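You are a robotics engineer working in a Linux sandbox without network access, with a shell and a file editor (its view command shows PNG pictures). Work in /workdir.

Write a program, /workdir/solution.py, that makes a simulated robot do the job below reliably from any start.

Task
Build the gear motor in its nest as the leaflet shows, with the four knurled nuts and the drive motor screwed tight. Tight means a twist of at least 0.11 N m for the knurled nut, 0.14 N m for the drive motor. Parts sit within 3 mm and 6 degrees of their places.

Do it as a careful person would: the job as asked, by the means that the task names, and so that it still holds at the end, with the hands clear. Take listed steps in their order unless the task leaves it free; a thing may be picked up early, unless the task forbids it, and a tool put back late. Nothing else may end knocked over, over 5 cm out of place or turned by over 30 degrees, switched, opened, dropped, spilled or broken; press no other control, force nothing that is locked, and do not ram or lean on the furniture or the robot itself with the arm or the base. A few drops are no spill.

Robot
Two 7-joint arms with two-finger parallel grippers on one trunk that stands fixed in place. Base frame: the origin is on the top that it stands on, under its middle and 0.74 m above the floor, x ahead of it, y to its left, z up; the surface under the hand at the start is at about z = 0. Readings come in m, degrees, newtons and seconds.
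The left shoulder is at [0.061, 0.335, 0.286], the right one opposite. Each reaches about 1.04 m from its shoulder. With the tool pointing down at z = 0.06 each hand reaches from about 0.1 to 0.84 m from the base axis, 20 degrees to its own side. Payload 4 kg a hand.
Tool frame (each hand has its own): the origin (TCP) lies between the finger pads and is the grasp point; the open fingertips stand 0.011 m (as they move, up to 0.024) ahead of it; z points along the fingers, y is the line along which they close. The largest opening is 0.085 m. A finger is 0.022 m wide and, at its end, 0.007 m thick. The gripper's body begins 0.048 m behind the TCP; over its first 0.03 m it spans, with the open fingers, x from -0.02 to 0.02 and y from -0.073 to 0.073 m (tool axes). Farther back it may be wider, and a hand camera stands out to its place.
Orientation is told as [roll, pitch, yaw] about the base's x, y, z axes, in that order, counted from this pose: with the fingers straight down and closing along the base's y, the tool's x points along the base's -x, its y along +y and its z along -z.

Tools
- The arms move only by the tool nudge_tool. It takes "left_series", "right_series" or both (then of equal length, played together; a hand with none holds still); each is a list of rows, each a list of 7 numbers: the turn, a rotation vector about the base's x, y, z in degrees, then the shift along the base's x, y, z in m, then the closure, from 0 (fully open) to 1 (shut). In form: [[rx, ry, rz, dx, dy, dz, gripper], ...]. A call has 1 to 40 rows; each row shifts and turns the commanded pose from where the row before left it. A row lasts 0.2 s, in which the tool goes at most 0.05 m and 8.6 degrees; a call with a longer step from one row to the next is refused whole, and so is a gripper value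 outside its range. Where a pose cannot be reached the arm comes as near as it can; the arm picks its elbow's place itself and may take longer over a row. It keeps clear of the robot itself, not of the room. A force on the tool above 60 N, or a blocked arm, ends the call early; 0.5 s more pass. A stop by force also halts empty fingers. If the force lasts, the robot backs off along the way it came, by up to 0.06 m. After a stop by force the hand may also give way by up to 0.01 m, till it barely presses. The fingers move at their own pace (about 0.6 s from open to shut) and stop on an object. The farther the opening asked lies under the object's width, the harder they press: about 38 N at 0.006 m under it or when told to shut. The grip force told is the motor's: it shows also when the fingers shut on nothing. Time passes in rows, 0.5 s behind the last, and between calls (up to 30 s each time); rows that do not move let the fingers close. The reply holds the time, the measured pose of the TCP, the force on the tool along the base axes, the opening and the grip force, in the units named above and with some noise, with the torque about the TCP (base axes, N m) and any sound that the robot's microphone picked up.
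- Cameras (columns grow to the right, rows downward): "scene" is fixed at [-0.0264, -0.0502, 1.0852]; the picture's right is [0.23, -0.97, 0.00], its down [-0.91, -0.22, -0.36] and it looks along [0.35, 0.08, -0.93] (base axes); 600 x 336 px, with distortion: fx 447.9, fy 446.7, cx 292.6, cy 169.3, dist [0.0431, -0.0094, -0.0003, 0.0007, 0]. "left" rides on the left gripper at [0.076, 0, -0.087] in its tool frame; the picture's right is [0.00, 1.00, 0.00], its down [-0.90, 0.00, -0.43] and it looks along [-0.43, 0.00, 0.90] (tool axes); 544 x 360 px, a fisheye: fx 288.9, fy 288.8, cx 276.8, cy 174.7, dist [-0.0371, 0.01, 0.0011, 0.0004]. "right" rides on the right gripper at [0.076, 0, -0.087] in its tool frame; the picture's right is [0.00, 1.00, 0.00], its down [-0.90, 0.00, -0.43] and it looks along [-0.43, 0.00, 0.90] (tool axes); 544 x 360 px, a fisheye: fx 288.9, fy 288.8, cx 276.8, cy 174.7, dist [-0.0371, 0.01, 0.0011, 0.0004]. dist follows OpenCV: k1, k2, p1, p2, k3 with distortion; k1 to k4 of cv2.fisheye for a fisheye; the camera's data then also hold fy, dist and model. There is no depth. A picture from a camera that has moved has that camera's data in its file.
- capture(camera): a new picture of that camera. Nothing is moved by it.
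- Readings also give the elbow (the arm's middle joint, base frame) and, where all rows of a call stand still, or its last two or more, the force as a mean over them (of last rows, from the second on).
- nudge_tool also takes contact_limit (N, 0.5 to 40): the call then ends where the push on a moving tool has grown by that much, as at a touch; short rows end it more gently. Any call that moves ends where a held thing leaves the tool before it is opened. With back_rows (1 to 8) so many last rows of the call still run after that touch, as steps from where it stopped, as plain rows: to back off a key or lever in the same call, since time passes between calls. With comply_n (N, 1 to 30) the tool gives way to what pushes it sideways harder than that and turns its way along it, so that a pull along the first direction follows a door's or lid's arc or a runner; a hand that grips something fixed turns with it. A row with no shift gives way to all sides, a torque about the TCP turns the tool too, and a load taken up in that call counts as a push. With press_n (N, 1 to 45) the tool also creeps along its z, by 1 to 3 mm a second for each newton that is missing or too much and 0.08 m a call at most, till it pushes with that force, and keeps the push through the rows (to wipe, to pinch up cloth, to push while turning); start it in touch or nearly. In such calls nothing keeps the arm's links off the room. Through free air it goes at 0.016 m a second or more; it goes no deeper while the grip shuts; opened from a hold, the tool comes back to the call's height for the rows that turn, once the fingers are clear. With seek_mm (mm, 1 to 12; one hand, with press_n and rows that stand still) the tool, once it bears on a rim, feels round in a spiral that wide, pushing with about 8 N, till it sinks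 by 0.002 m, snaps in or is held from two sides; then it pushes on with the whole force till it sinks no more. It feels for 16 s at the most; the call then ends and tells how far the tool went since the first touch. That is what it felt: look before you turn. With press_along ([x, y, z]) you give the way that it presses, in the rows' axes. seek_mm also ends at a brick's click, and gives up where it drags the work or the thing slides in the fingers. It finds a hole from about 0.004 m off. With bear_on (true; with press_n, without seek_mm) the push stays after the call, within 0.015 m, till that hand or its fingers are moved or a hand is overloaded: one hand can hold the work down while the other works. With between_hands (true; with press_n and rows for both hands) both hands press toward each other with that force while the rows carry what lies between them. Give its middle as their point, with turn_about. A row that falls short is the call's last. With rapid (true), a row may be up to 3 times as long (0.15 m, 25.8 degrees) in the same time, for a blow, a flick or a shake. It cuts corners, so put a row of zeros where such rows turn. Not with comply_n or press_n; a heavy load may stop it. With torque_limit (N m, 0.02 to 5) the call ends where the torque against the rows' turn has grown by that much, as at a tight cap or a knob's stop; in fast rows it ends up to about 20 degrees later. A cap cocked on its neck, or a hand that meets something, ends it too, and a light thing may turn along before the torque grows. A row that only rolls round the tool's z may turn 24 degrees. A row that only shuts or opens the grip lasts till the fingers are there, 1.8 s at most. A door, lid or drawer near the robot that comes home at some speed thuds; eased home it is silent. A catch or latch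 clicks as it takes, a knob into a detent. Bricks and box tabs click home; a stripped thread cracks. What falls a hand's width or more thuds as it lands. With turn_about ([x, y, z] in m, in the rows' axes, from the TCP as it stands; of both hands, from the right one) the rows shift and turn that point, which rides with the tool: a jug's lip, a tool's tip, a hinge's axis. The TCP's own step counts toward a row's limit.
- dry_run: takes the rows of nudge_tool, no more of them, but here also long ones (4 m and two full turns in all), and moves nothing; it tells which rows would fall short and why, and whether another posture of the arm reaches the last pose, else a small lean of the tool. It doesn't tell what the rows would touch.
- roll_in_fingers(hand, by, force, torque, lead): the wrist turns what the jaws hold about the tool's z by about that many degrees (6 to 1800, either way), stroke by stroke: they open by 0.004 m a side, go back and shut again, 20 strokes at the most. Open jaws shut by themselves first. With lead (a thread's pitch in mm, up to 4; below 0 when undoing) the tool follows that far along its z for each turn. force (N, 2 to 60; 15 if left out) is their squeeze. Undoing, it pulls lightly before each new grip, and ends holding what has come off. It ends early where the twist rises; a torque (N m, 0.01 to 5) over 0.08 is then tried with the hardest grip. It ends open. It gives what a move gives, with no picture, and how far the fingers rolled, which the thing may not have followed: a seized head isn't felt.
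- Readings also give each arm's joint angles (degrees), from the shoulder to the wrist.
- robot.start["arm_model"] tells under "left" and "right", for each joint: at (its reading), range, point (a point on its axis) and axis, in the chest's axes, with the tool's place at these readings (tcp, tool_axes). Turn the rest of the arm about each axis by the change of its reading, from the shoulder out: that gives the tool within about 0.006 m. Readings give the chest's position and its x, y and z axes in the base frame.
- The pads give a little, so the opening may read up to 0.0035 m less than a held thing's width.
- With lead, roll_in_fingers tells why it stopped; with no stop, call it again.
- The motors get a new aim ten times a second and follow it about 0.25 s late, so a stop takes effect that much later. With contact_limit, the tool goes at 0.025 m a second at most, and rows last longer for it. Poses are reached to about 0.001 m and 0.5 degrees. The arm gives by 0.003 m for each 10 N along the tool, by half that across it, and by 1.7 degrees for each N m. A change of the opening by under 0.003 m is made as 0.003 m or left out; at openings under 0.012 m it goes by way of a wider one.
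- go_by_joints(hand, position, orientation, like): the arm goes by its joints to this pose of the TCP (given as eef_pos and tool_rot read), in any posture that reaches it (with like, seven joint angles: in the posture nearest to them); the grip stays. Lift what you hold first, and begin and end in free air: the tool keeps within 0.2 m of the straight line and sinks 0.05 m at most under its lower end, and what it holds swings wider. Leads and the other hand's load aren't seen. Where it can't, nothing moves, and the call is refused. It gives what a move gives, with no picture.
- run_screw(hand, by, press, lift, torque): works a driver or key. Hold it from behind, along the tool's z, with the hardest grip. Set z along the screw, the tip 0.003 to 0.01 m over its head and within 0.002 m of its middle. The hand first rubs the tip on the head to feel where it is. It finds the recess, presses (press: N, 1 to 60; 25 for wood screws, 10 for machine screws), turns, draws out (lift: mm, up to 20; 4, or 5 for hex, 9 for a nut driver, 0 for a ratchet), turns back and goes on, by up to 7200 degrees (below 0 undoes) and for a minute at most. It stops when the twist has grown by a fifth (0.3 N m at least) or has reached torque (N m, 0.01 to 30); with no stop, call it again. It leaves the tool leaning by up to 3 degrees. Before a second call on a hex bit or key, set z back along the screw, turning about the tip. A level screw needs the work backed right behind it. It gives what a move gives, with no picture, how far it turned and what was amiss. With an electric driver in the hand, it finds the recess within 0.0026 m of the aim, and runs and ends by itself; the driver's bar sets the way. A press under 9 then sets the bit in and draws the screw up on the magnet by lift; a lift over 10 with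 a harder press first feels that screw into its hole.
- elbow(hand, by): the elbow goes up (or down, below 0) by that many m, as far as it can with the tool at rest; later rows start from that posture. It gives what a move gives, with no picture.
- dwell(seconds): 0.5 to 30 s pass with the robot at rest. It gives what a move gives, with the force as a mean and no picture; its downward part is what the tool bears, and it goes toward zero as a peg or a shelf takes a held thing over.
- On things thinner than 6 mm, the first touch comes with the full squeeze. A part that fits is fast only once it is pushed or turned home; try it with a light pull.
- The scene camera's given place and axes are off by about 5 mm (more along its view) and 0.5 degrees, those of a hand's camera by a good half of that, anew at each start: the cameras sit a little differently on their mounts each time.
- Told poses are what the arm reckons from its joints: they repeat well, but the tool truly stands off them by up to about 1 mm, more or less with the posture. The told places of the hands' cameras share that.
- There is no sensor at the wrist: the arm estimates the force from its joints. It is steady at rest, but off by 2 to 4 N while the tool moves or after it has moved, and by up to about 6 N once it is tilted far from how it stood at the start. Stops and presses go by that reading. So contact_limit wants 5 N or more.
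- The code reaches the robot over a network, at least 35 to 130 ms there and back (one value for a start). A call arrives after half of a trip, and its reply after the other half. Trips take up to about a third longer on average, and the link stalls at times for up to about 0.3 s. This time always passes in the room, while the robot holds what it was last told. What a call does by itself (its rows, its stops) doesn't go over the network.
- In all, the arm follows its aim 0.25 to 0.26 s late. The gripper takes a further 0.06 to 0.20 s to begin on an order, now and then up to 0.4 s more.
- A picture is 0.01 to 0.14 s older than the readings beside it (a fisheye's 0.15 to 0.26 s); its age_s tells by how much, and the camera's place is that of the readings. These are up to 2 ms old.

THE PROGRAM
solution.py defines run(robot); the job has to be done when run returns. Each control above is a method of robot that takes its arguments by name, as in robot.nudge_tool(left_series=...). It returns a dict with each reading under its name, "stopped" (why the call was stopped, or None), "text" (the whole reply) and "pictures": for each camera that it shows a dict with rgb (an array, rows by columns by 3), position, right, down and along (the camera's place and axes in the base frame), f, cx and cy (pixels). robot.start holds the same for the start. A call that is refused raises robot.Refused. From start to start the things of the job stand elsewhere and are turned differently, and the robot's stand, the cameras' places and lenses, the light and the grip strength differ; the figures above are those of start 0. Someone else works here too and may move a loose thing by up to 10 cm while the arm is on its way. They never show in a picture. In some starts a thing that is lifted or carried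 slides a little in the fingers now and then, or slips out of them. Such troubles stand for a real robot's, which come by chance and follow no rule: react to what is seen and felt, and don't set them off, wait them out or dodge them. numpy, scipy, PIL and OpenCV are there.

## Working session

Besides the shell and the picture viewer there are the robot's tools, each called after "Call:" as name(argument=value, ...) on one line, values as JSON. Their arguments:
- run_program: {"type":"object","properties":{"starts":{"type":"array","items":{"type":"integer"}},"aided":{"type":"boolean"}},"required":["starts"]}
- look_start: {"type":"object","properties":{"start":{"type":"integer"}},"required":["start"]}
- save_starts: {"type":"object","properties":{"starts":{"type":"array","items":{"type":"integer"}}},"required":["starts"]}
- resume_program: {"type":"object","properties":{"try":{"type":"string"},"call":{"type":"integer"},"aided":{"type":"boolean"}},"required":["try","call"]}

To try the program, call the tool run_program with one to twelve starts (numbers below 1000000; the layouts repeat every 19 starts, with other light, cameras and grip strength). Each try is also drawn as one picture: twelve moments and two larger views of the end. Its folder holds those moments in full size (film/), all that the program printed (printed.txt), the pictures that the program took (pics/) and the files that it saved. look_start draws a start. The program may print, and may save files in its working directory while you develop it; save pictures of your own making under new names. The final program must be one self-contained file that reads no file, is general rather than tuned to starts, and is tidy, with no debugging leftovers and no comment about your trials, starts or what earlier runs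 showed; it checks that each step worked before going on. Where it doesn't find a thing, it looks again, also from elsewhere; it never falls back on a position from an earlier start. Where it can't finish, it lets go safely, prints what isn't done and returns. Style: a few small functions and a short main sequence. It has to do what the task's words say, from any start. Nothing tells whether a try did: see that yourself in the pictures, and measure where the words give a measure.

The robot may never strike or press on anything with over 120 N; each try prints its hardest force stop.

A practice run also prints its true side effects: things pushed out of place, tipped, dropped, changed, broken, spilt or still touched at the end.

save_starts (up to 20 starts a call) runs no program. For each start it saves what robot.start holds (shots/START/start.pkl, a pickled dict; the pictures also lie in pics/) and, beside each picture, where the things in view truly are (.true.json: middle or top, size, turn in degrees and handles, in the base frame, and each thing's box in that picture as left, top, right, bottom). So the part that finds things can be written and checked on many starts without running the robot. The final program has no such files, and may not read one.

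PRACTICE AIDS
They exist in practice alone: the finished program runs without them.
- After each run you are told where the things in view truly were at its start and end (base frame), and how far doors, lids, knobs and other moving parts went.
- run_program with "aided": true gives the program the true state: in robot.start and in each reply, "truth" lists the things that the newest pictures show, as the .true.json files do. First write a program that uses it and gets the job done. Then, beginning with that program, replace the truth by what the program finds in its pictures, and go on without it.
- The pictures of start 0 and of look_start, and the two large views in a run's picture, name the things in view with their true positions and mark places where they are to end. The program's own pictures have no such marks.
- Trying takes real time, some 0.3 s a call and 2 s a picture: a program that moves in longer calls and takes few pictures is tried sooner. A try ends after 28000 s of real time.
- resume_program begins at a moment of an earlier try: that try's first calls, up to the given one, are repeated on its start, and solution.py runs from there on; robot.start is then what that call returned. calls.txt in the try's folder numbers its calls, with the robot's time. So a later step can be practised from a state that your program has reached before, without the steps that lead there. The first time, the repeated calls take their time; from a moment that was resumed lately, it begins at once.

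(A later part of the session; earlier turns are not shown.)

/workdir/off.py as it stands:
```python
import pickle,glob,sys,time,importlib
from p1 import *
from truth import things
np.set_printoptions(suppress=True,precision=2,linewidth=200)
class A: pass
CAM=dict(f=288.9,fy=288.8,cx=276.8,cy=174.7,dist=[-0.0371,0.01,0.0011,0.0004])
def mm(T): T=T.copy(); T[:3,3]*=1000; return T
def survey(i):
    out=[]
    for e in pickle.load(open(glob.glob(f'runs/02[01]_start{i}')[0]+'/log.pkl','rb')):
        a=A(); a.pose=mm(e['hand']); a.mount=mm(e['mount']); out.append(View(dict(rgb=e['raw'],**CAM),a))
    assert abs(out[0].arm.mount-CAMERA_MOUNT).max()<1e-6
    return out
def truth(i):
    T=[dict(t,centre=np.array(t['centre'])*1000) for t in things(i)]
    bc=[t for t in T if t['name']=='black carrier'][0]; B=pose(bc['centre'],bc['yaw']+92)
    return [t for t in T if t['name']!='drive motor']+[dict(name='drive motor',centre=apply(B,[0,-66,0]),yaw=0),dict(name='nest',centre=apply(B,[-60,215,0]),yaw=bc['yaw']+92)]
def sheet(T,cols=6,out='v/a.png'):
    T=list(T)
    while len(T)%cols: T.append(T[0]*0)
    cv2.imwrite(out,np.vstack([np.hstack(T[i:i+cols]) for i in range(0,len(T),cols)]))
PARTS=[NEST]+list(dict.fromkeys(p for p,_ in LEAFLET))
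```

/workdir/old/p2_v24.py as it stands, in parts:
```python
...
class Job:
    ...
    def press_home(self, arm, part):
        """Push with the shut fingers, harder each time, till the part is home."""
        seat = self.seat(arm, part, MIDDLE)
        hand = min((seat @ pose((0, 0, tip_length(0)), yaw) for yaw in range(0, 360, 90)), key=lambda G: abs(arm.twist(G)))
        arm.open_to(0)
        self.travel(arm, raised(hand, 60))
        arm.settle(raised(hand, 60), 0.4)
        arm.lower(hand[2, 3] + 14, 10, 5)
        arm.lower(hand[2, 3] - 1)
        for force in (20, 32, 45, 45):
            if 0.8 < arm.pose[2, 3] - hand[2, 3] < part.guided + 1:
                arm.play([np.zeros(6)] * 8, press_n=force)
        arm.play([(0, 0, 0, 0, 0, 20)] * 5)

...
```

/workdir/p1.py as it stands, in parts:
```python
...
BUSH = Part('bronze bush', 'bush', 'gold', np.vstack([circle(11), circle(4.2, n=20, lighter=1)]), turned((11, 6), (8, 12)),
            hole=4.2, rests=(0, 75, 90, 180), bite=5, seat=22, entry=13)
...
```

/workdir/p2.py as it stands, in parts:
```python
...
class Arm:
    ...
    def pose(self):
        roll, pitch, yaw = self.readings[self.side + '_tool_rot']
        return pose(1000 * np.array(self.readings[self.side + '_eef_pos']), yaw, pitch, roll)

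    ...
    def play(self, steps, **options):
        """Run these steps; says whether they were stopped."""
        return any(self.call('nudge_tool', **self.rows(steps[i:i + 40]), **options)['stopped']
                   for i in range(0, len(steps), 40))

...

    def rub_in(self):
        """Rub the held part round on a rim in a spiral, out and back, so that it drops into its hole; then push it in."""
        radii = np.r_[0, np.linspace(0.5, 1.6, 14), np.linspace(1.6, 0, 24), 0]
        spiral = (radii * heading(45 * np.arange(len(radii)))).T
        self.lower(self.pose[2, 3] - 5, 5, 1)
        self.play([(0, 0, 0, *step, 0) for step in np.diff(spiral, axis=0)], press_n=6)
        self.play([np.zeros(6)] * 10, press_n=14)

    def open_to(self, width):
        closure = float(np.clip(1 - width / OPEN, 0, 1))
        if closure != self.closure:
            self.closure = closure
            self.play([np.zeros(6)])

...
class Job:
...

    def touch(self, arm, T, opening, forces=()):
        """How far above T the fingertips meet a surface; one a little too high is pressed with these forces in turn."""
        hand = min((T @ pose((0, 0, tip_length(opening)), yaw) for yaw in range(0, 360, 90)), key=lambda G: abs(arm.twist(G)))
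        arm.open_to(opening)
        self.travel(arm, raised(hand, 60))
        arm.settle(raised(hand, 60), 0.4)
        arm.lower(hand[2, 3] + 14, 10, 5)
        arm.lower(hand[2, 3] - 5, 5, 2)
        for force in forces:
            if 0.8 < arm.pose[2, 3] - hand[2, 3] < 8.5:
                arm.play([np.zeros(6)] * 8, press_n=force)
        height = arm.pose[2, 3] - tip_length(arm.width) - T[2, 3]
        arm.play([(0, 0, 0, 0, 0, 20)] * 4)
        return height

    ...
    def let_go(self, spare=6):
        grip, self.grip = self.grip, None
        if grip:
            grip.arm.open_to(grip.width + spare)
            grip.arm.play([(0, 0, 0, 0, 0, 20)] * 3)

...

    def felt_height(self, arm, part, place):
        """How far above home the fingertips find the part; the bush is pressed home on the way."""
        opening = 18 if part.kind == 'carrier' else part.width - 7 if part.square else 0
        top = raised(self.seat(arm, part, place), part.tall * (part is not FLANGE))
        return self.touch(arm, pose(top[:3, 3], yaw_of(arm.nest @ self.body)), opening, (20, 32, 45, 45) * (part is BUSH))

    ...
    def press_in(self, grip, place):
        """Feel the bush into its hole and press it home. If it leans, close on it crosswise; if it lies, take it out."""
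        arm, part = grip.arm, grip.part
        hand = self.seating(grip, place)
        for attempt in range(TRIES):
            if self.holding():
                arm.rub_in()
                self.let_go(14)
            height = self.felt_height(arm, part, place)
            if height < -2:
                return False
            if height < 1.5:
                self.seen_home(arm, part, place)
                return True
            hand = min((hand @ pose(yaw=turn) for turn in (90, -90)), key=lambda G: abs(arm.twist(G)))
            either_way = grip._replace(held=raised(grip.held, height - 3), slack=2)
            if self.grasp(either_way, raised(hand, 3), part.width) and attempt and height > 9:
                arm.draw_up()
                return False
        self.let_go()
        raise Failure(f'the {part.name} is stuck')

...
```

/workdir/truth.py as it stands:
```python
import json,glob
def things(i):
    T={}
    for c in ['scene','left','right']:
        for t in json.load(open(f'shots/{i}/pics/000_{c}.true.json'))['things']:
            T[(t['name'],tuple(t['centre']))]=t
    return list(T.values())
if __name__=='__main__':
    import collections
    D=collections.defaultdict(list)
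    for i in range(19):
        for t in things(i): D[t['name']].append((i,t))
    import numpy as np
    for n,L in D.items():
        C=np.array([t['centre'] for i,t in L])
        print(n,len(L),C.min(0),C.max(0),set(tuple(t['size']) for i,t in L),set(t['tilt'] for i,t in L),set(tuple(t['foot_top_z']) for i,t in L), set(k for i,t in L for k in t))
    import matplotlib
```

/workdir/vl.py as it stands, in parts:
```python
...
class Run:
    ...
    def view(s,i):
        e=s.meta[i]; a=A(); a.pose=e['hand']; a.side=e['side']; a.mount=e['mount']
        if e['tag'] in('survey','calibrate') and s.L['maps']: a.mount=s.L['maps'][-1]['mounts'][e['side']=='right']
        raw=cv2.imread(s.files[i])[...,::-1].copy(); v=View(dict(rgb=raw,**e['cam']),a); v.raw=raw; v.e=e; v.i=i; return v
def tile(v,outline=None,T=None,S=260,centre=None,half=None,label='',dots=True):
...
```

```bash
cd /workdir && nproc; for d in runs/030_*; do echo $d $(tail -1 $d/log.txt); done; for d in runs/038_*; do echo "#### $d"; sed -n '/== knurled nut/,$p' $d/log.txt | grep -E '==|FETCHED|RETRY|TROUBLE|UPSIDE|make_out|TRUE|set down|sits|Trace|Error|end real' | cut -c1-150; done
```

```text
2
runs/030_start19 2809 end real 6471 MB 274
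runs/030_start20 2399 end real 6105 MB 259
runs/030_start21 2884 end real 6609 MB 264
runs/030_start22 2479 end real 6277 MB 259
runs/030_start23 2427 end real 6184 MB 273
runs/030_start24 2630 end real 6666 MB 269
runs/030_start25 2851 end real 6554 MB 271
runs/030_start26 1379 end real 1319 MB 273
runs/030_start27 2438 end real 6191 MB 269
runs/030_start28 2362 end real 6129 MB 269
runs/030_start29 2740 end real 6876 MB 273
runs/030_start30 3380 end real 8313 MB 277
#### runs/038_start1
  453 == knurled nut drop real 518
  476    TROUBLE ['go'] the left hand did not get where it was sent
  476    RETRY the left hand did not get where it was sent
  492   set down [340. 440.  14.] y-165.0
  512    FETCHED
  515    TRUE held [ 0.22  0.48 -7.55] top -0.5 tilt 0
  515    sits True
  523   set down [340. 440.  14.] y-165.0
  527 == black carrier drop real 596
  558    TROUBLE ['test', 'go'] the left hand did not get where it was sent
  558    RETRY the left hand did not get where it was sent
  575   set down [460. 420.  14.] y165.0
  588    FETCHED
  591    TRUE held [ 0.    1.07 -2.75] top 0.8 tilt 0
  591    sits True
  601   set down [460. 420.  14.] y165.0
  606 end real 672 MB 263
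#### runs/038_start11
  366 == knurled nut drop real 391
  386    RETRY dropped
  502    TROUBLE ['search', 'sight'] what lies there does not look like it
  502    TROUBLE ['search'] it was not found
  502    RETRY it was not found
  622    TROUBLE ['search', 'sight'] what lies there does not look like it
  622    TROUBLE ['search'] it was not found
  622    RETRY it was not found
  742    TROUBLE ['search', 'sight'] what lies there does not look like it
  742    TROUBLE ['search'] it was not found
  742    RETRY it was not found
  859    TROUBLE ['search', 'sight'] what lies there does not look like it
  859    TROUBLE ['search'] it was not found
  859    RETRY it was not found
  868 == motor plate lie real 948
  928    make_out v139 q0.67 [340. 200.] [335.67 205.14  28.  ] y134.9 t89.9 cpu 1
  928    TRUE motor plate [339. 202.  28.] 90
  928   set down [335.67 205.14  28.  ] y134.9 t89.9
  963   set down [340. 200.   9.] y45.0
  974    UPSIDE DOWN
 1029    make_out v144 q0.72 [340. 200.] [336.99 203.74  28.  ] y135.0 t89.9 cpu 1
 1029    TRUE motor plate [339. 202.  28.] 90
 1029   set down [336.99 203.74  28.  ] y135.0 t89.9
 1070   set down [340. 200.   9.] y45.0
 1088    FETCHED
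 1091    TRUE held [ 0.14 -0.72 -4.35] top 1.7 tilt 0
 1091    sits True
 1101   set down [340. 200.   9.] y60.0
 1108 end real 1158 MB 275
#### runs/038_start13
  741 == knurled nut drop real 822
  771    RETRY dropped
  876    TROUBLE ['search', 'sight'] what lies there does not look like it
  894    make_out v104 q0.64 [290.41 130.71] [297.   133.68   7.5 ] y19.3 t90.0 cpu 1
  894    TRUE knurled nut [290. 131.   7.] 90
  941   set down [200. -20.  14.] y120.0
  961    FETCHED
  964    TRUE held [ 0.53 -0.07 -7.56] top -0.6 tilt 0
  964    sits True
  972   set down [200. -20.  14.] y-120.0
  978 == knurled nut lie real 1065
 1051    make_out v112 q0.55 [380. 160.] [387.73 159.42   7.5 ] y15.0 t90.0 cpu 1
 1051    TRUE knurled nut [381. 158.   7.] 90
 1051   set down [387.73 159.42   7.5 ] y15.0 t90.0
 1089   set down [380. 160.  14.] y30.0
 1106    FETCHED
 1109    TRUE held [-0.47 -0.21 -7.54] top -0.5 tilt 0
 1109    sits True
 1119   set down [380. 160.  14.] y150.0
 1123 end real 1201 MB 267
#### runs/038_start14
  364 == knurled nut drop real 425
  399    RETRY dropped
  512    TROUBLE ['search', 'sight'] what lies there does not look like it
  532    make_out v72 q0.55 [252.49 230.84] [246.21 234.55   7.5 ] y153.0 t90.0 cpu 1
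  532    TRUE knurled nut [253. 231.   7.] 90
  589    make_out v75 q0.69 [360. 260.] [362.38 264.97   7.5 ] y61.8 t90.0 cpu 1
  589    TRUE knurled nut [359. 259.   7.] 90
  589   set down [362.38 264.97   7.5 ] y61.8 t90.0
  632   set down [360. 260.  14.] y165.0
  648    FETCHED
  651    TRUE held [ 1.52  0.18 -7.74] top -0.7 tilt 0
  651    sits True
  661   set down [360. 260.  14.] y165.0
  665 == black carrier drop real 722
  700    RETRY dropped
  812    TROUBLE ['test', 'search', 'sight'] what lies there does not look like it
  827    TROUBLE ['test', 'search', 'sight'] what lies there does not look like it
  827    TROUBLE ['test', 'search', 'plan'] no hand reaches it
  827    TROUBLE ['test', 'search', 'plan'] no hand reaches it
  848    make_out v107 q0.68 [543.69 252.57] [545.66 252.59   9.5 ] y-0.0 t180.0 cpu 2
  848    TRUE black carrier [546. 253.  12.] 180
  914    make_out v110 q0.49 [440. 320.] [442.64 322.28  19.  ] y106.3 t90.1 cpu 2
  914    TRUE black carrier [444. 321.  19.] 90
  914   set down [442.64 322.28  19.  ] y106.3 t90.1
  960    TROUBLE ['test', 'set_down', 'go_to_rest', 'go'] the left hand did not get where it was sent
  962   set down [440. 320.  14.] y-165.0
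  986    FETCHED
  988    TRUE held [ 0.65 -0.83 -1.95] top 0.6 tilt 0
  988    sits True
 1000   set down [440. 320.  14.] y-150.0
 1004 end real 1057 MB 269
#### runs/038_start15
  443 == knurled nut drop real 510
  470    RETRY dropped
  586    TROUBLE ['search', 'sight'] what lies there does not look like it
  610    make_out v74 q0.44 [332.12 263.24] [331.16 263.7   14.  ] y-0.0 cpu 1
  610    TRUE knurled nut [331. 264.   7.] 90
  619    TROUBLE ['pick', 'sight'] what lies there does not look like it
  619    RETRY what lies there does not look like it
  732    TROUBLE ['search', 'sight'] what lies there does not look like it
  756    make_out v100 q0.48 [332.22 263.46] [331.31 263.42  14.  ] y-0.0 cpu 1
  756    TRUE knurled nut [331. 264.   7.] 90
  766    TROUBLE ['pick', 'sight'] what lies there does not look like it
  766    RETRY what lies there does not look like it
  879    TROUBLE ['search', 'sight'] what lies there does not look like it
  904    make_out v126 q0.32 [332.29 263.48] [336.35 266.49   7.5 ] y24.3 t90.0 cpu 1
  904    TRUE knurled nut [331. 264.   7.] 90
  904    TROUBLE ['search', 'examine'] what lies there does not look like it
  904    TROUBLE ['search'] it was not found
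  904    RETRY it was not found
 1023    TROUBLE ['search', 'sight'] what lies there does not look like it
 1049    make_out v150 q0.37 [332.1  263.48] [336.11 259.68   7.5 ] y-37.9 t90.0 cpu 0
 1049    TRUE knurled nut [331. 264.   7.] 90
 1105    make_out v153 q0.69 [200. -20.] [207.45 -16.59   7.5 ] y16.2 t90.0 cpu 0
 1105    TRUE knurled nut [201. -19.   7.] 90
 1105   set down [207.45 -16.59   7.5 ] y16.2 t90.0
 1148    make_out v156 q0.74 [200. -20.] [202.86 -15.64   7.5 ] y59.6 t90.0 cpu 0
 1148    TRUE knurled nut [199. -22.   7.] 90
 1148   set down [202.86 -15.64   7.5 ] y59.6 t90.0
 1184   set down [200. -20.  14.] y120.0
 1206    FETCHED
 1208    TRUE held [-0.14  0.27 -7.05] top -0.0 tilt 0
 1208    sits True
 1217   set down [200. -20.  14.] y-120.0
 1223 == black carrier drop real 1325
 1255    RETRY dropped
 1373    TROUBLE ['test', 'search', 'sight'] what lies there does not look like it
 1388    TROUBLE ['test', 'search', 'sight'] what lies there does not look like it
 1388    TROUBLE ['test', 'search', 'plan'] no hand reaches it
 1388    TROUBLE ['test', 'search', 'plan'] no hand reaches it
 1415    make_out v189 q0.64 [611.61 374.65] [602.82 364.8   14.56] y-122.7 t36.0 cpu 2
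 1415    TRUE black carrier [603. 366.  12.] 31
 1442   set down [460. 160.  14.] y150.0
 1466    FETCHED
 1468    TRUE held [ 0.14 -0.5  -1.36] top 1.1 tilt 0
 1468    sits True
 1480   set down [460. 160.  14.] y120.0
 1485 end real 1666 MB 274
#### runs/038_start33
 1244 == knurled nut drop real 1356
 1266    RETRY dropped
 1379    UPSIDE DOWN
 1435    make_out v201 q0.77 [360. 280.] [356.35 293.08  14.  ] y-0.0 cpu 0
 1435    TRUE knurled nut [356. 293.   7.] 0
 1435   set down [356.35 293.08  14.  ] y-0.0
 1458    FETCHED
 1461    TRUE held [-0.04  0.3  -7.25] top -0.2 tilt 0
 1461    sits True
 1473   set down [480.  20.  14.] y120.0
 1479 == motor plate lie real 1599
 1554    make_out v209 q0.87 [420. 220.] [414.05 216.86  28.  ] y-149.8 t90.0 cpu 1
 1554    TRUE motor plate [419. 219.  28.] 90
 1554   set down [414.05 216.86  28.  ] y-149.8 t90.0
 1600   set down [420. 220.   9.] y-15.0
 1608    UPSIDE DOWN
 1666    make_out v214 q0.64 [420. 220.] [420.43 216.2   28.  ] y-89.9 t90.0 cpu 1
 1666    TRUE motor plate [420. 222.  28.] 90
 1666   set down [420.43 216.2   28.  ] y-89.9 t90.0
 1700   set down [400. 220.   9.] y-90.0
 1708    UPSIDE DOWN
 1780    make_out v219 q0.75 [420. 220.] [422.15 215.78  28.  ] y-74.1 t90.0 cpu 1
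 1780    TRUE motor plate [421. 219.  28.] 90
 1780   set down [422.15 215.78  28.  ] y-74.1 t90.0
 1827   set down [400. 220.   9.] y-90.0
 1843    FETCHED
 1846    TRUE held [-0.64  0.66 -3.05] top 2.0 tilt 0
 1846    sits True
 1856   set down [420. 220.   9.] y-105.0
 1860 end real 1941 MB 275
#### runs/038_start4
  526 == knurled nut drop real 593
  557    RETRY dropped
  701    FETCHED
  704    TRUE held [ 0.58 -0.5  -7.36] top -0.4 tilt 0
  704    sits True
  716   set down [360. 280.  14.] y-120.0
  723 == black carrier drop real 799
  759    RETRY dropped
  874    TROUBLE ['test', 'search', 'sight'] what lies there does not look like it
  884    TROUBLE ['test', 'search', 'sight'] what lies there does not look like it
  884    TROUBLE ['test', 'search', 'plan'] no hand reaches it
  884    TROUBLE ['test', 'search', 'plan'] no hand reaches it
  903    make_out v127 q0.69 [247.18 206.95] [249.03 205.93  14.  ] y-0.0 cpu 2
  903    TRUE black carrier [248. 206.  12.] 180
  988   set down [200. -40.  14.] y150.0
 1040    FETCHED
 1042    TRUE held [ 0.35 -0.28 -2.16] top 0.3 tilt 180
 1042    sits True
 1053   set down [200. -40.  14.] y90.0
 1058 end real 1141 MB 274
#### runs/038_start5
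 1003 == knurled nut drop real 1184
 1028    RETRY dropped
 1158    FETCHED
 1161    TRUE held [ 0.12 -0.85 -7.28] top -0.3 tilt 0
 1161    sits True
 1172   set down [320. 160.  14.] y-120.0
 1179 == black carrier drop real 1368
 1214    RETRY dropped
 1332    TROUBLE ['test', 'search', 'sight'] what lies there does not look like it
 1340    TROUBLE ['test', 'search', 'sight'] what lies there does not look like it
 1340    TROUBLE ['test', 'search', 'plan'] no hand reaches it
 1340    TROUBLE ['test', 'search', 'plan'] no hand reaches it
 1360    make_out v161 q0.41 [ 331.83 -265.63] [ 332.93 -274.13   14.56] y-93.4 t36.0 cpu 2
 1360    TRUE black carrier [ 332. -273.   12.] 31
 1395   set down [380. 240.  14.] y60.0
 1429    FETCHED
 1431    TRUE held [ 0.82 -0.54 -2.38] top 0.1 tilt 0
 1431    sits True
 1441   set down [460. 240.  14.] y30.0
 1448 end real 1706 MB 272
#### runs/038_start6
  525 == knurled nut drop real 595
  554    RETRY dropped
  666    TROUBLE ['search', 'sight'] what lies there does not look like it
  691    make_out v76 q0.66 [294.33 279.24] [292.59 285.59   7.5 ] y102.3 t90.0 cpu 1
  691    TRUE knurled nut [294. 279.   7.] 90
  739   set down [420.   0.  14.] y-75.0
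  758    FETCHED
  760    TRUE held [ 0.68 -0.5  -7.27] top -0.3 tilt 0
  760    sits True
  771   set down [ 260. -100.   14.] y120.0
  778 == black carrier drop real 860
  819    RETRY dropped
  910    TROUBLE ['test', 'search', 'plan'] no hand reaches it
  933    TROUBLE ['test', 'search', 'sight'] what lies there does not look like it
  933    TROUBLE ['test', 'search', 'plan'] no hand reaches it
  933    TROUBLE ['test', 'search', 'plan'] no hand reaches it
  951    make_out v106 q0.81 [148.95 490.44] [150.07 490.13  14.  ] y-0.0 cpu 2
  951    TRUE black carrier [150. 490.  12.] 180
 1006   set down [420.   0.  14.] y-45.0
 1057    TROUBLE ['test', 'pick'] the fingers do not get at it
 1057    RETRY the fingers do not get at it
 1166    TROUBLE ['test', 'search', 'sight'] what lies there does not look like it
 1180    TROUBLE ['test', 'search', 'sight'] what lies there does not look like it
 1180    TROUBLE ['test', 'search', 'plan'] no hand reaches it
 1180    TROUBLE ['test', 'search', 'plan'] no hand reaches it
 1204    make_out v149 q0.81 [419.82   0.1 ] [419.63   0.3   14.  ] y-0.0 cpu 2
 1204    TRUE black carrier [420.   0.  12.] 180
 1254    TROUBLE ['test', 'pick'] the fingers do not get at it
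 1254    RETRY the fingers do not get at it
 1365    TROUBLE ['test', 'search', 'sight'] what lies there does not look like it
 1380    TROUBLE ['test', 'search', 'sight'] what lies there does not look like it
 1380    TROUBLE ['test', 'search', 'plan'] no hand reaches it
 1380    TROUBLE ['test', 'search', 'plan'] no hand reaches it
 1402    make_out v188 q0.83 [419.94   0.33] [419.84   0.19  14.  ] y-0.0 cpu 2
 1402    TRUE black carrier [420.   0.  12.] 180
 1461    FETCHED
 1464    TRUE held [-0.05 -0.25 -2.16] top 0.3 tilt 180
 1464    sits True
 1478   set down [ 440. -100.   14.] y-30.0
 1484 end real 1580 MB 271
#### runs/038_start7
  458 == knurled nut drop real 528
  482    RETRY dropped
  597    TROUBLE ['search', 'sight'] what lies there does not look like it
  614    make_out v74 q0.64 [370.67 339.61] [363.43 338.94   7.5 ] y-171.5 t90.0 cpu 1
  614    TRUE knurled nut [371. 340.   7.] 90
  664    make_out v77 q0.68 [440. 280.] [435.9  276.09   7.5 ] y-135.3 t90.0 cpu 1
  664    TRUE knurled nut [441. 281.   7.] 90
  664   set down [435.9  276.09   7.5 ] y-135.3 t90.0
  711   set down [440. 280.  14.] y-60.0
  727    FETCHED
  729    TRUE held [-0.01  0.36 -7.07] top -0.1 tilt 0
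  729    sits True
  739   set down [440. 280.  14.] y180.0
  743 == motor plate lie real 832
  818    make_out v85 q0.62 [460. 120.] [458.72 121.95  28.  ] y105.2 t90.0 cpu 1
  818    TRUE motor plate [460. 119.  28.] 90
  818   set down [458.72 121.95  28.  ] y105.2 t90.0
  862   set down [460. 100.   9.] y90.0
  883    FETCHED
  887    TRUE held [ 0.24  0.37 -4.24] top 1.8 tilt 0
  887    sits True
  897   set down [460. 100.   9.] y75.0
  903 end real 981 MB 271
#### runs/038_start8
  434 == knurled nut drop real 490
  478   set down [300. 100.  14.] y-120.0
  503    RETRY dropped
  608    TROUBLE ['search', 'sight'] what lies there does not look like it
  629    make_out v76 q0.53 [443.98  56.85] [444.03  56.86  14.  ] y-0.0 cpu 1
  629    TRUE knurled nut [445.  57.   7.] 90
  636    TROUBLE ['pick', 'sight'] what lies there does not look like it
  636    RETRY what lies there does not look like it
  741    TROUBLE ['search', 'sight'] what lies there does not look like it
  761    make_out v101 q0.62 [443.95  56.94] [440.04  51.08   7.5 ] y-128.1 t90.0 cpu 1
  761    TRUE knurled nut [445.  57.   7.] 90
  775    TROUBLE ['pick', 'go'] the left hand did not get where it was sent
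  775    RETRY the left hand did not get where it was sent
  777    TROUBLE ['go_to_rest', 'go'] the left hand did not get where it was sent
  878    TROUBLE ['search', 'sight'] what lies there does not look like it
  899    make_out v124 q0.57 [443.88  57.02] [444.13  56.73  14.  ] y-0.0 cpu 1
  899    TRUE knurled nut [445.  57.   7.] 90
  906    TROUBLE ['pick', 'sight'] what lies there does not look like it
  906    RETRY what lies there does not look like it
 1009    TROUBLE ['search', 'sight'] what lies there does not look like it
 1030    make_out v149 q0.46 [444.12  57.  ] [443.96  56.79  14.  ] y-0.0 cpu 0
 1030    TRUE knurled nut [445.  57.   7.] 90
 1037    TROUBLE ['pick', 'sight'] what lies there does not look like it
 1037    RETRY what lies there does not look like it
 1044 == black carrier drop real 1155
 1086    RETRY dropped
 1185    TROUBLE ['test', 'search', 'sight'] what lies there does not look like it
 1185    TROUBLE ['test', 'search', 'plan'] no hand reaches it
 1206    make_out v178 q0.84 [285.58  57.45] [285.39  57.68  14.  ] y-0.0 cpu 2
 1206    TRUE black carrier [286.  58.  12.] 180
 1224    FETCHED
 1227    TRUE held [-0.14  0.14 -2.24] top 1.3 tilt 180
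 1227    sits True
 1240   set down [ 500. -220.   14.] y-45.0
 1244 end real 1364 MB 271
#### runs/038_start9
  445 == knurled nut drop real 504
  478    RETRY dropped
  593    TROUBLE ['search', 'sight'] what lies there does not look like it
  612    make_out v74 q0.61 [236.84 141.54] [237.15 148.08   7.5 ] y79.0 t90.0 cpu 1
  612    TRUE white planet gear [215. 132.   5.] 0
  612    TRUE knurled nut [236. 141.   7.] 90
  647   set down [200.  40.  14.] y120.0
  664    FETCHED
  667    TRUE held [-0.36 -0.54 -7.85] top -0.8 tilt 0
  667    sits True
  677   set down [200.  40.  14.] y120.0
  682 == black carrier drop real 755
  719    RETRY dropped
  834    TROUBLE ['test', 'search', 'sight'] what lies there does not look like it
  843    TROUBLE ['test', 'search', 'sight'] what lies there does not look like it
  843    TROUBLE ['test', 'search', 'plan'] no hand reaches it
  843    TROUBLE ['test', 'search', 'plan'] no hand reaches it
  870    make_out v106 q0.63 [256.5   11.44] [256.69  11.68  14.  ] y-0.0 cpu 2
  870    TRUE black carrier [257.  11.  12.] 180
  919    TROUBLE ['test', 'pick'] the fingers do not get at it
  919    RETRY the fingers do not get at it
 1034    TROUBLE ['test', 'search', 'sight'] what lies there does not look like it
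 1043    TROUBLE ['test', 'search', 'sight'] what lies there does not look like it
 1043    TROUBLE ['test', 'search', 'plan'] no hand reaches it
 1043    TROUBLE ['test', 'search', 'plan'] no hand reaches it
 1070    make_out v145 q0.70 [256.67  11.23] [256.51  11.71  14.  ] y-0.0 cpu 2
 1070    TRUE black carrier [257.  11.  12.] 180
 1099    FETCHED
 1101    TRUE held [ 0.43  0.5  -1.95] top 0.6 tilt 180
 1101    sits True
 1112   set down [500. -60.  14.] y-90.0
 1117 end real 1204 MB 271
```

```bash
cd /workdir && grep -n -A22 "def press_in" old/p2_v31*; sed -n '/== bronze bush/,/== knurled/p' runs/038_start33/log.txt | cut -c1-190 | head -90; cat vl.py
```

```text
695:    def press_in(self, grip, place):
696-        """Feel the bush into its hole and press it home. If it leans, close on it crosswise; if it lies, take it out."""
697-        arm, part = grip.arm, grip.part
698-        hand = self.seating(grip, place)
699-        for attempt in range(TRIES):
700-            if self.holding():
701-                arm.play([np.zeros(6)] * 3, press_n=12, seek_mm=1.5)
702-                self.let_go()
703-            height = self.felt_height(arm, part, place)
704-            if height < -2:
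705-                return False
706-            if height < 1.5:
707-                self.seen_home(arm, part, place)
708-                return True
709-            hand = min((hand @ pose(yaw=turn) for turn in (90, -90)), key=lambda G: abs(arm.twist(G)))
710-            either_way = grip._replace(width=part.width - 1.8, held=raised(grip.held, height - 3))
711-            if self.grasp(either_way, raised(hand, 3), part.width) and attempt and height > 9:
712-                arm.draw_up()
713-                return False
714-        self.let_go()
715-        raise Failure(f'the {part.name} is stuck')
716-
717-    def screw(self, grip, place):
  266 == bronze bush real 290
  266   plan [298.  12.  18.] y-0.0 left tw-52 t-0 direct room 4.0 m162 
  271    fit sight v41 q1.00 d [ 0.46 -0.14  0.  ] y-0.0 z18.0
  273    fit sight v42 q0.91 d [-0.08  0.26 -0.65] y-0.0 z17.3
  285   picked w21.3 f 26.7 [ -0.35   0.   -18.75] y0.0
  290    held v43 q0.53 [-0.02 -0.01 -1.4 ]
  290    TRUE held [-0.05 -0.35 -8.14] top 0.9 tilt 0
  298 INJECT [-0.67  0.12]
  318    press 6 None [ 0.34 -0.37 52.05] y-179.9 [-2.7 -0.7  4.8] []
  321    press 14 None [ 0.14 -0.37 51.95] y-179.9 [-4.2  0.5 12. ] []
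  332    felt 10.8
  333    touch 10.84
  349   picked w22.0 f 34.9 [ -0.58   0.   -11.22] y0.0
  350    lower press_in left 4.90 [-0.4 -1.5  2. ] [0. 0.]
  358    press 6 None [ 0.44 -0.87 43.95] y90.4 [-1.   0.6  5. ] []
  361    press 14 None [ 0.44 -0.87 43.95] y90.4 [-2.7  2.  14.7] []
  375    felt 11.0
  377    touch 11.04
  385   picked w21.3 f 25.9 [ -0.01   0.   -10.92] y0.0
  397    lower set_down left 21.18 [-2.7 -0.7  1.8] [0.4 0.2]
  399   set down [480. 320.  18.] y180.0
  399   plan [480. 320.  18.] y180.0 left tw1 t-0 direct room 10.0 m184 
  403    fit sight v44 q0.62 d [ 0.79 -0.48  0.  ] y-0.0 z18.0
  406    fit sight v45 q0.45 d [-0.23 -0.01  1.03] y-0.0 z19.0
  406    TROUBLE ['pick', 'sight'] what lies there does not look like it
bronze bush: what lies there does not look like it; trying again
  430    touch -4.96
  519 survey 18
  536   plan [478. 318.  18.] y-0.0 left tw-13 t-0 direct room -6.297542194420128 m183 
  540    fit sight v64 q0.63 d [-0.43  0.13  0.  ] y-0.0 z18.0
  543    fit sight v65 q0.43 d [ 0.21 -0.12  1.16] y-0.0 z19.2
  543    TROUBLE ['search', 'sight'] what lies there does not look like it
  543   plan [210. 424.  18.] y-0.0 left tw-1 t-25 RESTAGE room 10.0 m75 
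  548    fit sight v66 q0.42 d [ 0.89 -0.45  0.  ] y-0.0 z18.0
  550    fit sight v67 q0.22 d [-0.04 -0.64  0.48] y-0.0 z18.5
  550    TROUBLE ['search', 'sight'] what lies there does not look like it
  550    strays []
  550    TROUBLE ['search'] it was not found
bronze bush: it was not found; trying again
  572    touch -5.46
  660 survey 18
  678   plan [478. 318.  18.] y-0.0 left tw36 t-25 RESTAGE room -6.864997798457998 m163 
  682    fit sight v86 q0.79 d [0.24 0.25 0.  ] y-0.0 z18.0
  685    fit sight v87 q0.52 d [0.92 0.99 1.89] y-0.0 z19.9
  685    TROUBLE ['search', 'sight'] what lies there does not look like it
  685   plan [210. 424.  18.] y-0.0 left tw-1 t-25 RESTAGE room 10.0 m75 
  689    fit sight v88 q0.33 d [-0.38  0.98  0.  ] y-0.0 z18.0
  692    fit sight v89 q0.21 d [-0.84  0.71 -0.08] y-0.0 z17.9
  692    TROUBLE ['search', 'sight'] what lies there does not look like it
  692    strays []
  692    TROUBLE ['search'] it was not found
bronze bush: it was not found; trying again
  711    touch -4.96
  799 survey 18
  814   plan [478. 318.  18.] y-0.0 left tw-13 t-0 direct room -6.297542194420128 m183 
  818    fit sight v108 q0.63 d [-0.45  0.42  0.  ] y-0.0 z18.0
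  820    fit sight v109 q0.44 d [ 0.15 -0.29  0.92] y-0.0 z18.9
  820    TROUBLE ['search', 'sight'] what lies there does not look like it
  820   plan [386. 434.  18.] y-0.0 left tw-3 t-0 direct room 10.0 m108 
  824    fit sight v110 q0.37 d [ 0.41 -0.21  0.  ] y-0.0 z18.0
  827    fit sight v111 q0.22 d [-0.1   0.04 -0.48] y-0.0 z17.5
  827    TROUBLE ['search', 'sight'] what lies there does not look like it
  827    strays []
  827    TROUBLE ['search'] it was not found
bronze bush: it was not found; trying again
  844    touch -5.46
  924 survey 17
  941   plan [478. 318.  18.] y-0.0 left tw24 t-25 RESTAGE room -7.236901868789812 m139 
  945    fit sight v129 q0.87 d [-0.19  0.13  0.  ] y-0.0 z18.0
  948    fit sight v130 q0.51 d [1.01 0.27 1.59] y-0.0 z19.6
  948    TROUBLE ['search', 'sight'] what lies there does not look like it
  951   plan [218. 162.  18.] y-0.0 right tw3 t-0 direct room 10.0 m83 
  959    fit sight v131 q0.35 d [-0.05  0.86  0.  ] y-0.0 z18.0
  961    fit sight v132 q0.24 d [ 1.93 -1.87 -0.53] y-0.0 z17.5
  961    TROUBLE ['search', 'sight'] what lies there does not look like it
  961    strays []
  961    TROUBLE ['search'] it was not found
bronze bush: it was not found; trying again
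  982    touch -4.96
 1070 survey 18
 1085   plan [478. 318.  18.] y-0.0 left tw17 t-0 direct room -6.297542194420128 m183 
 1089    fit sight v151 q0.65 d [-0.66 -0.06  0.  ] y-0.0 z18.0
 1092    fit sight v152 q0.43 d [ 0.27 -0.15  1.07] y-0.0 z19.1
 1092    TROUBLE ['search', 'sight'] what lies there does not look like it
 1092   plan [210. 422.  18.] y-0.0 left tw-1 t-25 RESTAGE room 10.0 m74 
 1096    fit sight v153 q0.50 d [-0.03  0.74  0.  ] y-0.0 z18.0
 1099    fit sight v154 q0.20 d [-1.03  0.44 -0.23] y-0.0 z17.8
 1099    TROUBLE ['search', 'sight'] what lies there does not look like it
 1099    strays []
 1099    TROUBLE ['search'] it was not found
from off import *
class Run:
    def __init__(s,name):
        s.dir=glob.glob(f'runs/{name}')[0]; s.L=pickle.load(open(s.dir+'/log.pkl','rb'))
        s.files=[f for f in sorted(glob.glob(s.dir+'/pics/*.png'),key=lambda f:int(f.split('/')[-1].split('_')[0])) if not f.split('/')[-1].startswith('000_') and 'scene' not in f]
        s.fits=s.L['fits']; s.meta=s.L['views']
        if len(s.files)!=len(s.meta): print('count mismatch',len(s.files),len(s.meta))
    def view(s,i):
        e=s.meta[i]; a=A(); a.pose=e['hand']; a.side=e['side']; a.mount=e['mount']
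        if e['tag'] in('survey','calibrate') and s.L['maps']: a.mount=s.L['maps'][-1]['mounts'][e['side']=='right']
        raw=cv2.imread(s.files[i])[...,::-1].copy(); v=View(dict(rgb=raw,**e['cam']),a); v.raw=raw; v.e=e; v.i=i; return v
def tile(v,outline=None,T=None,S=260,centre=None,half=None,label='',dots=True):
    uv=[]; m=np.array([274,185]); s=100
    if outline is not None:
        uv=v.project(moved(outline,T)[:,:3]); m=uv.mean(0); s=max(np.ptp(uv,axis=0))*0.5+16
    if centre is not None: m=v.project(np.array(centre))
    if half: s=half
    k=S/2/s; M=np.array([[k,0,S/2-k*m[0]],[0,k,S/2-k*m[1]]])
    im=cv2.warpAffine(v.raw[:,:,::-1],M,(S,S),flags=cv2.INTER_CUBIC); im=(255*(im/255.)**0.75).astype(np.uint8)
    if dots:
        for u in uv: cv2.circle(im,tuple(int(round(c*8)) for c in M@[*u,1]),6,(255,0,255),-1,cv2.LINE_AA,3)
    cv2.putText(im,label,(2,12),0,0.42,(0,255,255),1)
    return im
def fit_tiles(r,f,S=260,last=False): return [tile(r.view(i),f['outline'],f['T'],S,label=f"{r.dir[10:]} v{i} {f['tag']} q{f['q']:.2f}") for i in (f['views'][-1:] if last else f['views'])]
```

```bash
cd /workdir && for d in runs/028_* runs/030_*; do echo "## $d"; sed -n '/== bronze bush/,/== output carrier/p' $d/log.txt | grep -E 'press|felt|touch|picked' | cut -c1-170; done | head -220
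```

```text
## runs/028_start0
  334   picked w22.0 f 36.6 [  0.2   -0.   -18.55] y0.0
  348    STOP ['add', 'press_in', 'call'] stopped in row 3 (right hand): it sank and bears again, or is held from two sides; the commanded pose is now the measured one
  361    felt 6.5
  363    press 20 None [ 1.06  0.29 45.25] y-89.7 [-1.9 -2.9 20. ] []
  365    touch -0.46
## runs/028_start11
  296   picked w20.7 f 33.6 [ -0.13   0.   -19.14] y-0.0
  324    touch -5.88
  504   picked w21.9 f 38.1 [  0.54   0.   -18.02] y180.0 t40.0
  559    touch -4.68
  685   picked w21.6 f 37.4 [  0.18   0.   -19.26] y0.0
  706    STOP ['add', 'press_in', 'call'] stopped in row 3 (right hand): it sank and bears again, or is held from two sides; the commanded pose is now the measured one
  720    touch -0.26
## runs/028_start12
  338   picked w22.1 f 33.6 [  0.06   0.   -18.84] y-0.0
  373    STOP ['add', 'press_in', 'call'] stopped in row 3 (left hand): it sank and bears again, or is held from two sides; the commanded pose is now the measured one
  385    felt 6.1
  387    press 20 None [ 0.5  -0.19 45.34] y179.8 [ 0.7  2.6 17. ] []
  389    touch -0.37
## runs/028_start14
  300   picked w22.0 f 41.0 [  0.3    0.   -18.55] y-0.0
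  322    STOP ['add', 'press_in', 'call'] stopped in row 3 (left hand): it sank and bears again, or is held from two sides; the commanded pose is now the measured one
  339    felt 5.7
  341    press 20 None [ 0.92  0.25 45.35] y179.7 [-1.9  1.3 18.8] []
  342    touch -0.36
## runs/028_start15
  305   picked w21.6 f 28.4 [  2.38   0.   -17.54] y0.0 t-15.0
  345   picked w21.6 f 24.8 [ -0.17   0.   -18.95] y0.0
  369    touch -4.66
  499   picked w20.7 f 24.6 [ -0.15   0.   -19.05] y0.0
  540    press 12 1.5 [ 0.35  0.01 48.45] y-90.5 [-4.1 -1.1  8. ] ['the right tool went since the first touch: [0.0004, -0.0013, -0.0034]']
  553    felt 2.1
  555    press 20 None [ 0.55  2.01 46.65] y-90.0 [-4.3 -3.6 21.1] []
  557    press 32 None [ 0.85  2.11 45.65] y-89.9 [-6.  -6.6 33.3] []
  559    touch -0.06
## runs/028_start16
  302   picked w22.0 f 20.4 [ -0.17   0.   -18.22] y0.0
  350    felt 8.6
  352    touch 8.60
  367   picked w21.3 f 18.8 [ -0.51   0.   -18.22] y0.0
  385    press 12 1.5 [ 0.38 -1.01 39.72] y-179.4 [0.9 1.  7.5] ['the left tool went since the first touch: [-0.0003, -0.0001, -0.0036]']
  398    felt 6.9
  401    press 20 None [ 0.68 -0.41 51.92] y90.3 [-1.6  3.  19.6] []
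  403    press 32 None [ 0.98 -0.41 45.22] y90.3 [-2.5  4.2 32.2] []
  404    touch -0.50
## runs/028_start2
  326   picked w21.6 f 33.6 [  2.5    0.   -18.01] y-0.0 t-15.0
  358   picked w21.2 f 29.3 [  0.26   0.   -18.45] y0.0
  391    press 12 1.5 [ 0.03 -0.26 39.65] y179.3 [-1.5  2.9  8.1] ['the left tool went since the first touch: [0.0002, -0.0001, -0.0006]']
  408    touch 0.04
## runs/028_start4
  323   picked w22.0 f 22.8 [ -0.39   0.   -19.24] y0.0
  351    press 12 1.5 [ 0.88  0.39 41.64] y-90.5 [-0.4  2.6  5.7] ['the right tool went since the first touch: [0.0004, 0.0003, -0.0083]']
  363    felt 3.1
  365    press 20 None [ 0.48  0.69 45.74] y-90.2 [-3.5 -4.2 19.8] []
  366    touch 0.03
## runs/028_start5
  316   picked w21.9 f 32.8 [  0.33   0.   -18.72] y0.0
  350    press 12 1.5 [ 0.84 -0.99 45.22] y-88.3 [-1.4 -1.6  7. ] ['the right tool went since the first touch: [0.0005, -0.0017, -0.0062]']
  362    felt 7.2
  364    press 20 None [ 0.53  1.4  51.62] y-90.6 [-2.  -2.6 19.5] []
  366    press 32 None [ 0.53  1.8  48.92] y-90.5 [-5.1 -5.  31.1] []
  368    press 45 None [ 0.53  1.9  45.42] y-90.5 [-8.3 -8.2 45.8] []
  370    touch -0.29
## runs/028_start7
  314   picked w21.6 f 22.9 [  0.18   0.   -18.56] y-0.0
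  350    STOP ['add', 'press_in', 'call'] stopped in row 3 (right hand): it sank and bears again, or is held from two sides; the commanded pose is now the measured one
  361    felt 7.7
  363    press 20 None [ 1.29  0.99 45.46] y-90.7 [-1.7 -3.2 20.4] []
  365    touch -0.26
## runs/028_start8
  346   picked w20.8 f 25.9 [  0.11   0.   -19.06] y-0.0
  370    felt 12.2
  372    touch 12.24
  386    TROUBLE ['press_in', 'grasp'] the fingers did not get hold of it
  401    felt 12.9
  403    touch 12.94
  419    TROUBLE ['press_in', 'grasp'] the fingers did not get hold of it
  433    felt 14.5
  434    touch 14.54
  445    TROUBLE ['press_in', 'grasp'] the fingers did not get hold of it
  463    felt 11.4
  465    touch 11.44
  479    TROUBLE ['press_in', 'grasp'] the fingers did not get hold of it
  495    felt 11.7
  497    touch 11.74
  511    TROUBLE ['press_in', 'grasp'] the fingers did not get hold of it
## runs/028_start9
  321   picked w21.7 f 33.0 [ -1.45  -0.   -17.04] y-0.0 t25.0
  372   picked w21.7 f 32.7 [ -0.1   -0.   -18.75] y-0.0
  418    felt 11.0
  419    touch 11.04
  431   picked w20.7 f 32.1 [ -0.14  -0.   -18.65] y-0.0
  448    press 12 1.5 [-0.01  0.32 39.55] y89.6 [-1.7 -0.7  9. ] ['the left tool went since the first touch: [0.0002, 0.0, -0.0041]']
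  465    felt 2.8
  467    press 20 None [-0.01  1.62 45.45] y-179.6 [-2.4  3.8 19.7] []
  469    touch -0.26
## runs/030_start19
  323   picked w22.0 f 43.2 [  0.12   0.   -18.56] y-0.0
  345    touch -4.76
  504   picked w21.1 f 34.6 [ 12.71   0.   -24.66] y-0.0 t125.0
  572   picked w22.0 f 43.1 [  0.24  -0.   -18.17] y-180.0 t40.0
  612   picked w22.0 f 42.6 [ -0.23   0.   -18.56] y-0.0
  644    press 12 1.5 [-1.16 -0.11 47.66] y-89.8 [ 0.7 -1.4  7. ] ['the right tool went since the first touch: [-0.0005, -0.0001, -0.0052]']
  656    felt 6.4
  658    press 20 None [ 0.34  0.79 50.86] y-89.8 [-1.7 -4.3 20.1] []
  660    press 32 None [ 0.34  0.59 45.56] y-89.7 [-3.2 -7.2 31.4] []
  662    touch -0.16
## runs/030_start20
  340   picked w21.6 f 26.4 [  0.19   0.   -18.54] y-0.0
  364    press 12 1.5 [-3.43 -0.27 44.64] y178.7 [-2.4  1.6  6.7] ['the left tool went since the first touch: [-0.004, -0.0001, -0.0064]']
  374    felt 11.1
  376    touch 11.12
  390   picked w22.0 f 33.5 [ 0.52  0.   -9.92] y-0.0
  408    press 12 1.5 [-0.63 -0.06 39.54] y91.2 [-0.3  0.   9.9] ['the left tool went since the first touch: [-0.0003, 0.0004, -0.0034]']
  422    felt 7.7
  425    press 20 None [ 1.17 -0.96 52.34] y179.9 [-2.5  0.4 20.5] []
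  427    press 32 None [ 1.38 -1.36 47.34] y179.8 [-5.4  1.3 29. ] []
  429    press 45 None [ 1.48 -1.66 45.34] y179.7 [-9.2  1.8 45.9] []
  430    touch -0.38
## runs/030_start21
  469   picked w21.1 f 22.0 [ -1.61   0.   -17.51] y0.0 t25.0
  502   picked w20.9 f 22.2 [ -0.24  -0.   -18.75] y-0.0
  522    touch -4.57
  635   picked w21.1 f 22.1 [ -0.35   0.   -19.04] y-0.0
  666    press 12 1.5 [-0.45  0.74 41.04] y-91.5 [-2.1 -3.6  8.2] ['the right tool went since the first touch: [-0.0006, 0.0009, -0.0102]']
  680    felt 6.7
  682    press 20 None [ 0.35  0.94 51.54] y-89.4 [-3.5 -4.1 19.9] []
  684    press 32 None [-0.05  0.94 45.44] y-89.4 [-4.3 -6.4 32.1] []
  686    touch -0.27
## runs/030_start22
  464   picked w21.9 f 28.5 [ -0.32   0.   -18.54] y-0.0
  493    press 12 1.5 [ 1.43  0.78 43.14] y-178.9 t0.6 [4.7 1.1 7.3] ['the left tool went since the first touch: [0.001, 0.0005, -0.0078]']
  504    felt 5.7
  506    press 20 None [-1.17 -0.12 48.54] y-179.9 [-3.9 -0.4 19.7] []
  508    press 32 None [-0.77 -0.52 45.14] y-179.9 [-5.6 -0.2 30.6] []
  509    touch -0.58
## runs/030_start23
  364   picked w22.0 f 24.0 [  0.05   0.   -18.85] y-0.0
  397    press 12 1.5 [ 0.88 -2.6  44.15] y-86.7 [0.2 1.  8.4] ['the right tool went since the first touch: [0.0007, -0.0023, -0.0073]']
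  409    felt 8.0
  411    press 20 None [ 0.49  2.3  51.65] y-90.0 [-2.9  0.3 19.8] []
  413    press 32 None [ 0.69  2.4  45.45] y-89.9 [-4.2 -2.2 28.3] []
  414    touch -0.26
## runs/030_start24
  413   picked w21.2 f 19.8 [ -0.19   0.   -18.95] y-0.0
  444    press 12 1.5 [ 0.81  0.87 42.45] y-88.2 [-3.1  1.   7.7] ['the right tool went since the first touch: [0.0002, 0.0006, -0.0071]']
  455    felt 3.4
  457    press 20 None [ 0.61 -0.13 45.65] y-89.7 [-2.9 -4.2 19.9] []
  458    touch -0.06
## runs/030_start25
  350   picked w21.6 f 20.0 [ -1.27   0.   -17.77] y-0.0 t25.0
  544   picked w21.2 f 18.7 [-10.14  -0.   -26.4 ] y180.0 t145.0
  712   picked w22.0 f 20.0 [ -0.35   0.   -19.24] y-0.0 t30.0
  758   picked w21.6 f 19.9 [ -0.28   0.   -18.74] y0.0
  789    press 12 1.5 [ 0.56  1.05 43.44] y89.7 [-0.4  1.7  6.4] ['the left tool went since the first touch: [0.0006, 0.0004, -0.0075]']
  800    felt 6.9
  802    press 20 None [ 0.16 -0.15 51.34] y90.4 [-2.   4.5 20.9] []
  804    press 32 None [ 0.36 -0.45 45.44] y90.3 [-3.4  6.5 32.2] []
  805    touch -0.28
## runs/030_start26
  326   picked w21.5 f 18.6 [  0.1    0.   -19.34] y-0.0
  357    press 12 1.5 [-1.14  0.09 44.84] y-91.1 [-0.5 -0.2  8.9] ['the right tool went since the first touch: [-0.0001, -0.0001, -0.0067]']
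  368    felt 7.4
  370    press 20 None [-0.34  0.49 52.04] y-89.6 [-2.6 -6.1 20.9] []
  372    press 32 None [ 0.46  2.09 45.34] y-89.6 [-4.  -6.9 32.1] []
  373    touch -0.37
## runs/030_start27
  344   picked w22.0 f 33.1 [ -0.17   0.   -18.93] y-0.0
  376    press 12 1.5 [ 1.03  0.08 43.63] y89.0 [-0.7 -0.5  7.3] ['the right tool went since the first touch: [0.0, 0.0004, -0.0058]']
  386    felt 3.2
  388    press 20 None [ 0.03 -0.83 45.43] y90.3 [-3.1 -3.5 20. ] []
  390    touch -0.29
## runs/030_start28
  399   picked w21.8 f 37.2 [  0.12   0.   -19.15] y0.0
  427    press 12 1.5 [ 1.22 -0.85 45.95] y-179.9 [0.  0.6 6.5] ['the left tool went since the first touch: [0.0001, -0.0001, -0.0048]']
  437    felt 4.2
  439    press 20 None [-0.18 -0.05 46.85] y179.6 [-2.8  1.1 19.1] []
  442    press 32 None [-0.08  0.05 45.55] y179.6 [-5.9  3.5 30.9] []
  443    touch -0.16
## runs/030_start29
  314   picked w21.8 f 26.6 [  0.1   -0.   -19.16] y-0.0
  349    press 12 1.5 [-0.49  3.63 44.46] y89.5 [ 1.   0.2 12.1] ['the left tool went since the first touch: [-0.0008, 0.0041, -0.0078]']
  366    felt 10.9
  368    touch 10.94
  380   picked w21.8 f 33.4 [  0.38  -0.   -10.82] y-0.0
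  398    press 12 1.5 [ 0.62  0.03 39.96] y-179.6 [ 1.3 -0.5  7.7] ['the left tool went since the first touch: [0.0001, 0.0, -0.001]']
  418    felt 6.6
  420    press 20 None [-0.28 -0.27 45.46] y89.6 [-2.2  1.6 18.6] []
  422    touch -0.26
## runs/030_start30
  312   picked w22.1 f 29.9 [ -0.09  -0.   -18.55] y0.0
  337    press 12 1.5 [ 0.2  -0.06 45.65] y-178.8 [-0.1 -0.8  4.8] ['the left tool went since the first touch: [0.0001, 0.0001, -0.005]']
  351    felt 5.6
  353    press 20 None [-0.1  -0.06 50.15] y179.8 [-4.1  2.6 19.4] []
  355    press 32 None [ 0.1   0.04 45.65] y179.9 [-5.2  6.4 30.9] []
  357    touch -0.07
```

```bash
cd /workdir && python - <<'E'
import re
s=open('p2.py').read()
a=s.index("    def rub_in(self):"); b=s.index("    def open_to(self, width):")
s=s[:a]+s[b:]
s=s.replace("                arm.rub_in()\n","                arm.play([np.zeros(6)] * 3, press_n=12, seek_mm=1.5)\n")
s=s.replace('''    def touch(self, arm, T, opening, forces=()):
        """How far above T the fingertips meet a surface; one a little too high is pressed with these forces in turn."""''','''    def touch(self, arm, T, opening, press_below=0):
        """How far above T the fingertips meet a surface; one that is less than press_below too high is pressed down."""''')
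s=s.replace('''        for force in forces:
            if 0.8 < arm.pose[2, 3] - hand[2, 3] < 8.5:''','''        for force in (20, 32, 45, 45):
            if 0.8 < arm.pose[2, 3] - hand[2, 3] < press_below:''')
s=s.replace('''    def felt_height(self, arm, part, place):
        """How far above home the fingertips find the part; the bush is pressed home on the way."""''','''    def felt_height(self, arm, part, place, press_below=0):
        """How far above home the fingertips find the part."""''')
s=s.replace("opening, (20, 32, 45, 45) * (part is BUSH))","opening, press_below)")
s=s.replace('''                self.let_go(14)
            height = self.felt_height(arm, part, place)''','''                self.let_go(14)
            height = self.felt_height(arm, part, place, 11.6 if attempt else 9.5)''')
s=s.replace("and attempt and height > 9:","and attempt and height > 12.3:")
open('p2.py','w').write(s)
E
cat off.py | head -40
cat > t_c.py <<'E'
from vl import *
tiles=[]
for name,vs in (('038_start4',(127,)),('038_start6',(106,149)),('038_start8',(178,76,101)),('038_start9',(106,)),('038_start15',(74,126))):
    r=Run(name)
    for f in r.fits:
        if f['tag']=='make_out' and f['views'][-1] in vs:
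            tiles+=[tile(r.view(i),f['outline'],f['T'],190,label=f"{name[4:]} v{i} q{f['q']:.2f}",dots=False) for i in f['views']]
rows=[np.hstack(tiles[i:i+9]+[np.zeros_like(tiles[0])]*(9-len(tiles[i:i+9]))) for i in range(0,len(tiles),9)]
cv2.imwrite('v/a.png',np.vstack(rows))
E
python t_c.py
```

```text
import pickle,glob,sys,time,importlib
from p1 import *
from truth import things
np.set_printoptions(suppress=True,precision=2,linewidth=200)
class A: pass
CAM=dict(f=288.9,fy=288.8,cx=276.8,cy=174.7,dist=[-0.0371,0.01,0.0011,0.0004])
def mm(T): T=T.copy(); T[:3,3]*=1000; return T
def survey(i):
    out=[]
    for e in pickle.load(open(glob.glob(f'runs/02[01]_start{i}')[0]+'/log.pkl','rb')):
        a=A(); a.pose=mm(e['hand']); a.mount=mm(e['mount']); out.append(View(dict(rgb=e['raw'],**CAM),a))
    assert abs(out[0].arm.mount-CAMERA_MOUNT).max()<1e-6
    return out
def truth(i):
    T=[dict(t,centre=np.array(t['centre'])*1000) for t in things(i)]
    bc=[t for t in T if t['name']=='black carrier'][0]; B=pose(bc['centre'],bc['yaw']+92)
    return [t for t in T if t['name']!='drive motor']+[dict(name='drive motor',centre=apply(B,[0,-66,0]),yaw=0),dict(name='nest',centre=apply(B,[-60,215,0]),yaw=bc['yaw']+92)]
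def sheet(T,cols=6,out='v/a.png'):
    T=list(T)
    while len(T)%cols: T.append(T[0]*0)
    cv2.imwrite(out,np.vstack([np.hstack(T[i:i+cols]) for i in range(0,len(T),cols)]))
PARTS=[NEST]+list(dict.fromkeys(p for p,_ in LEAFLET))
```

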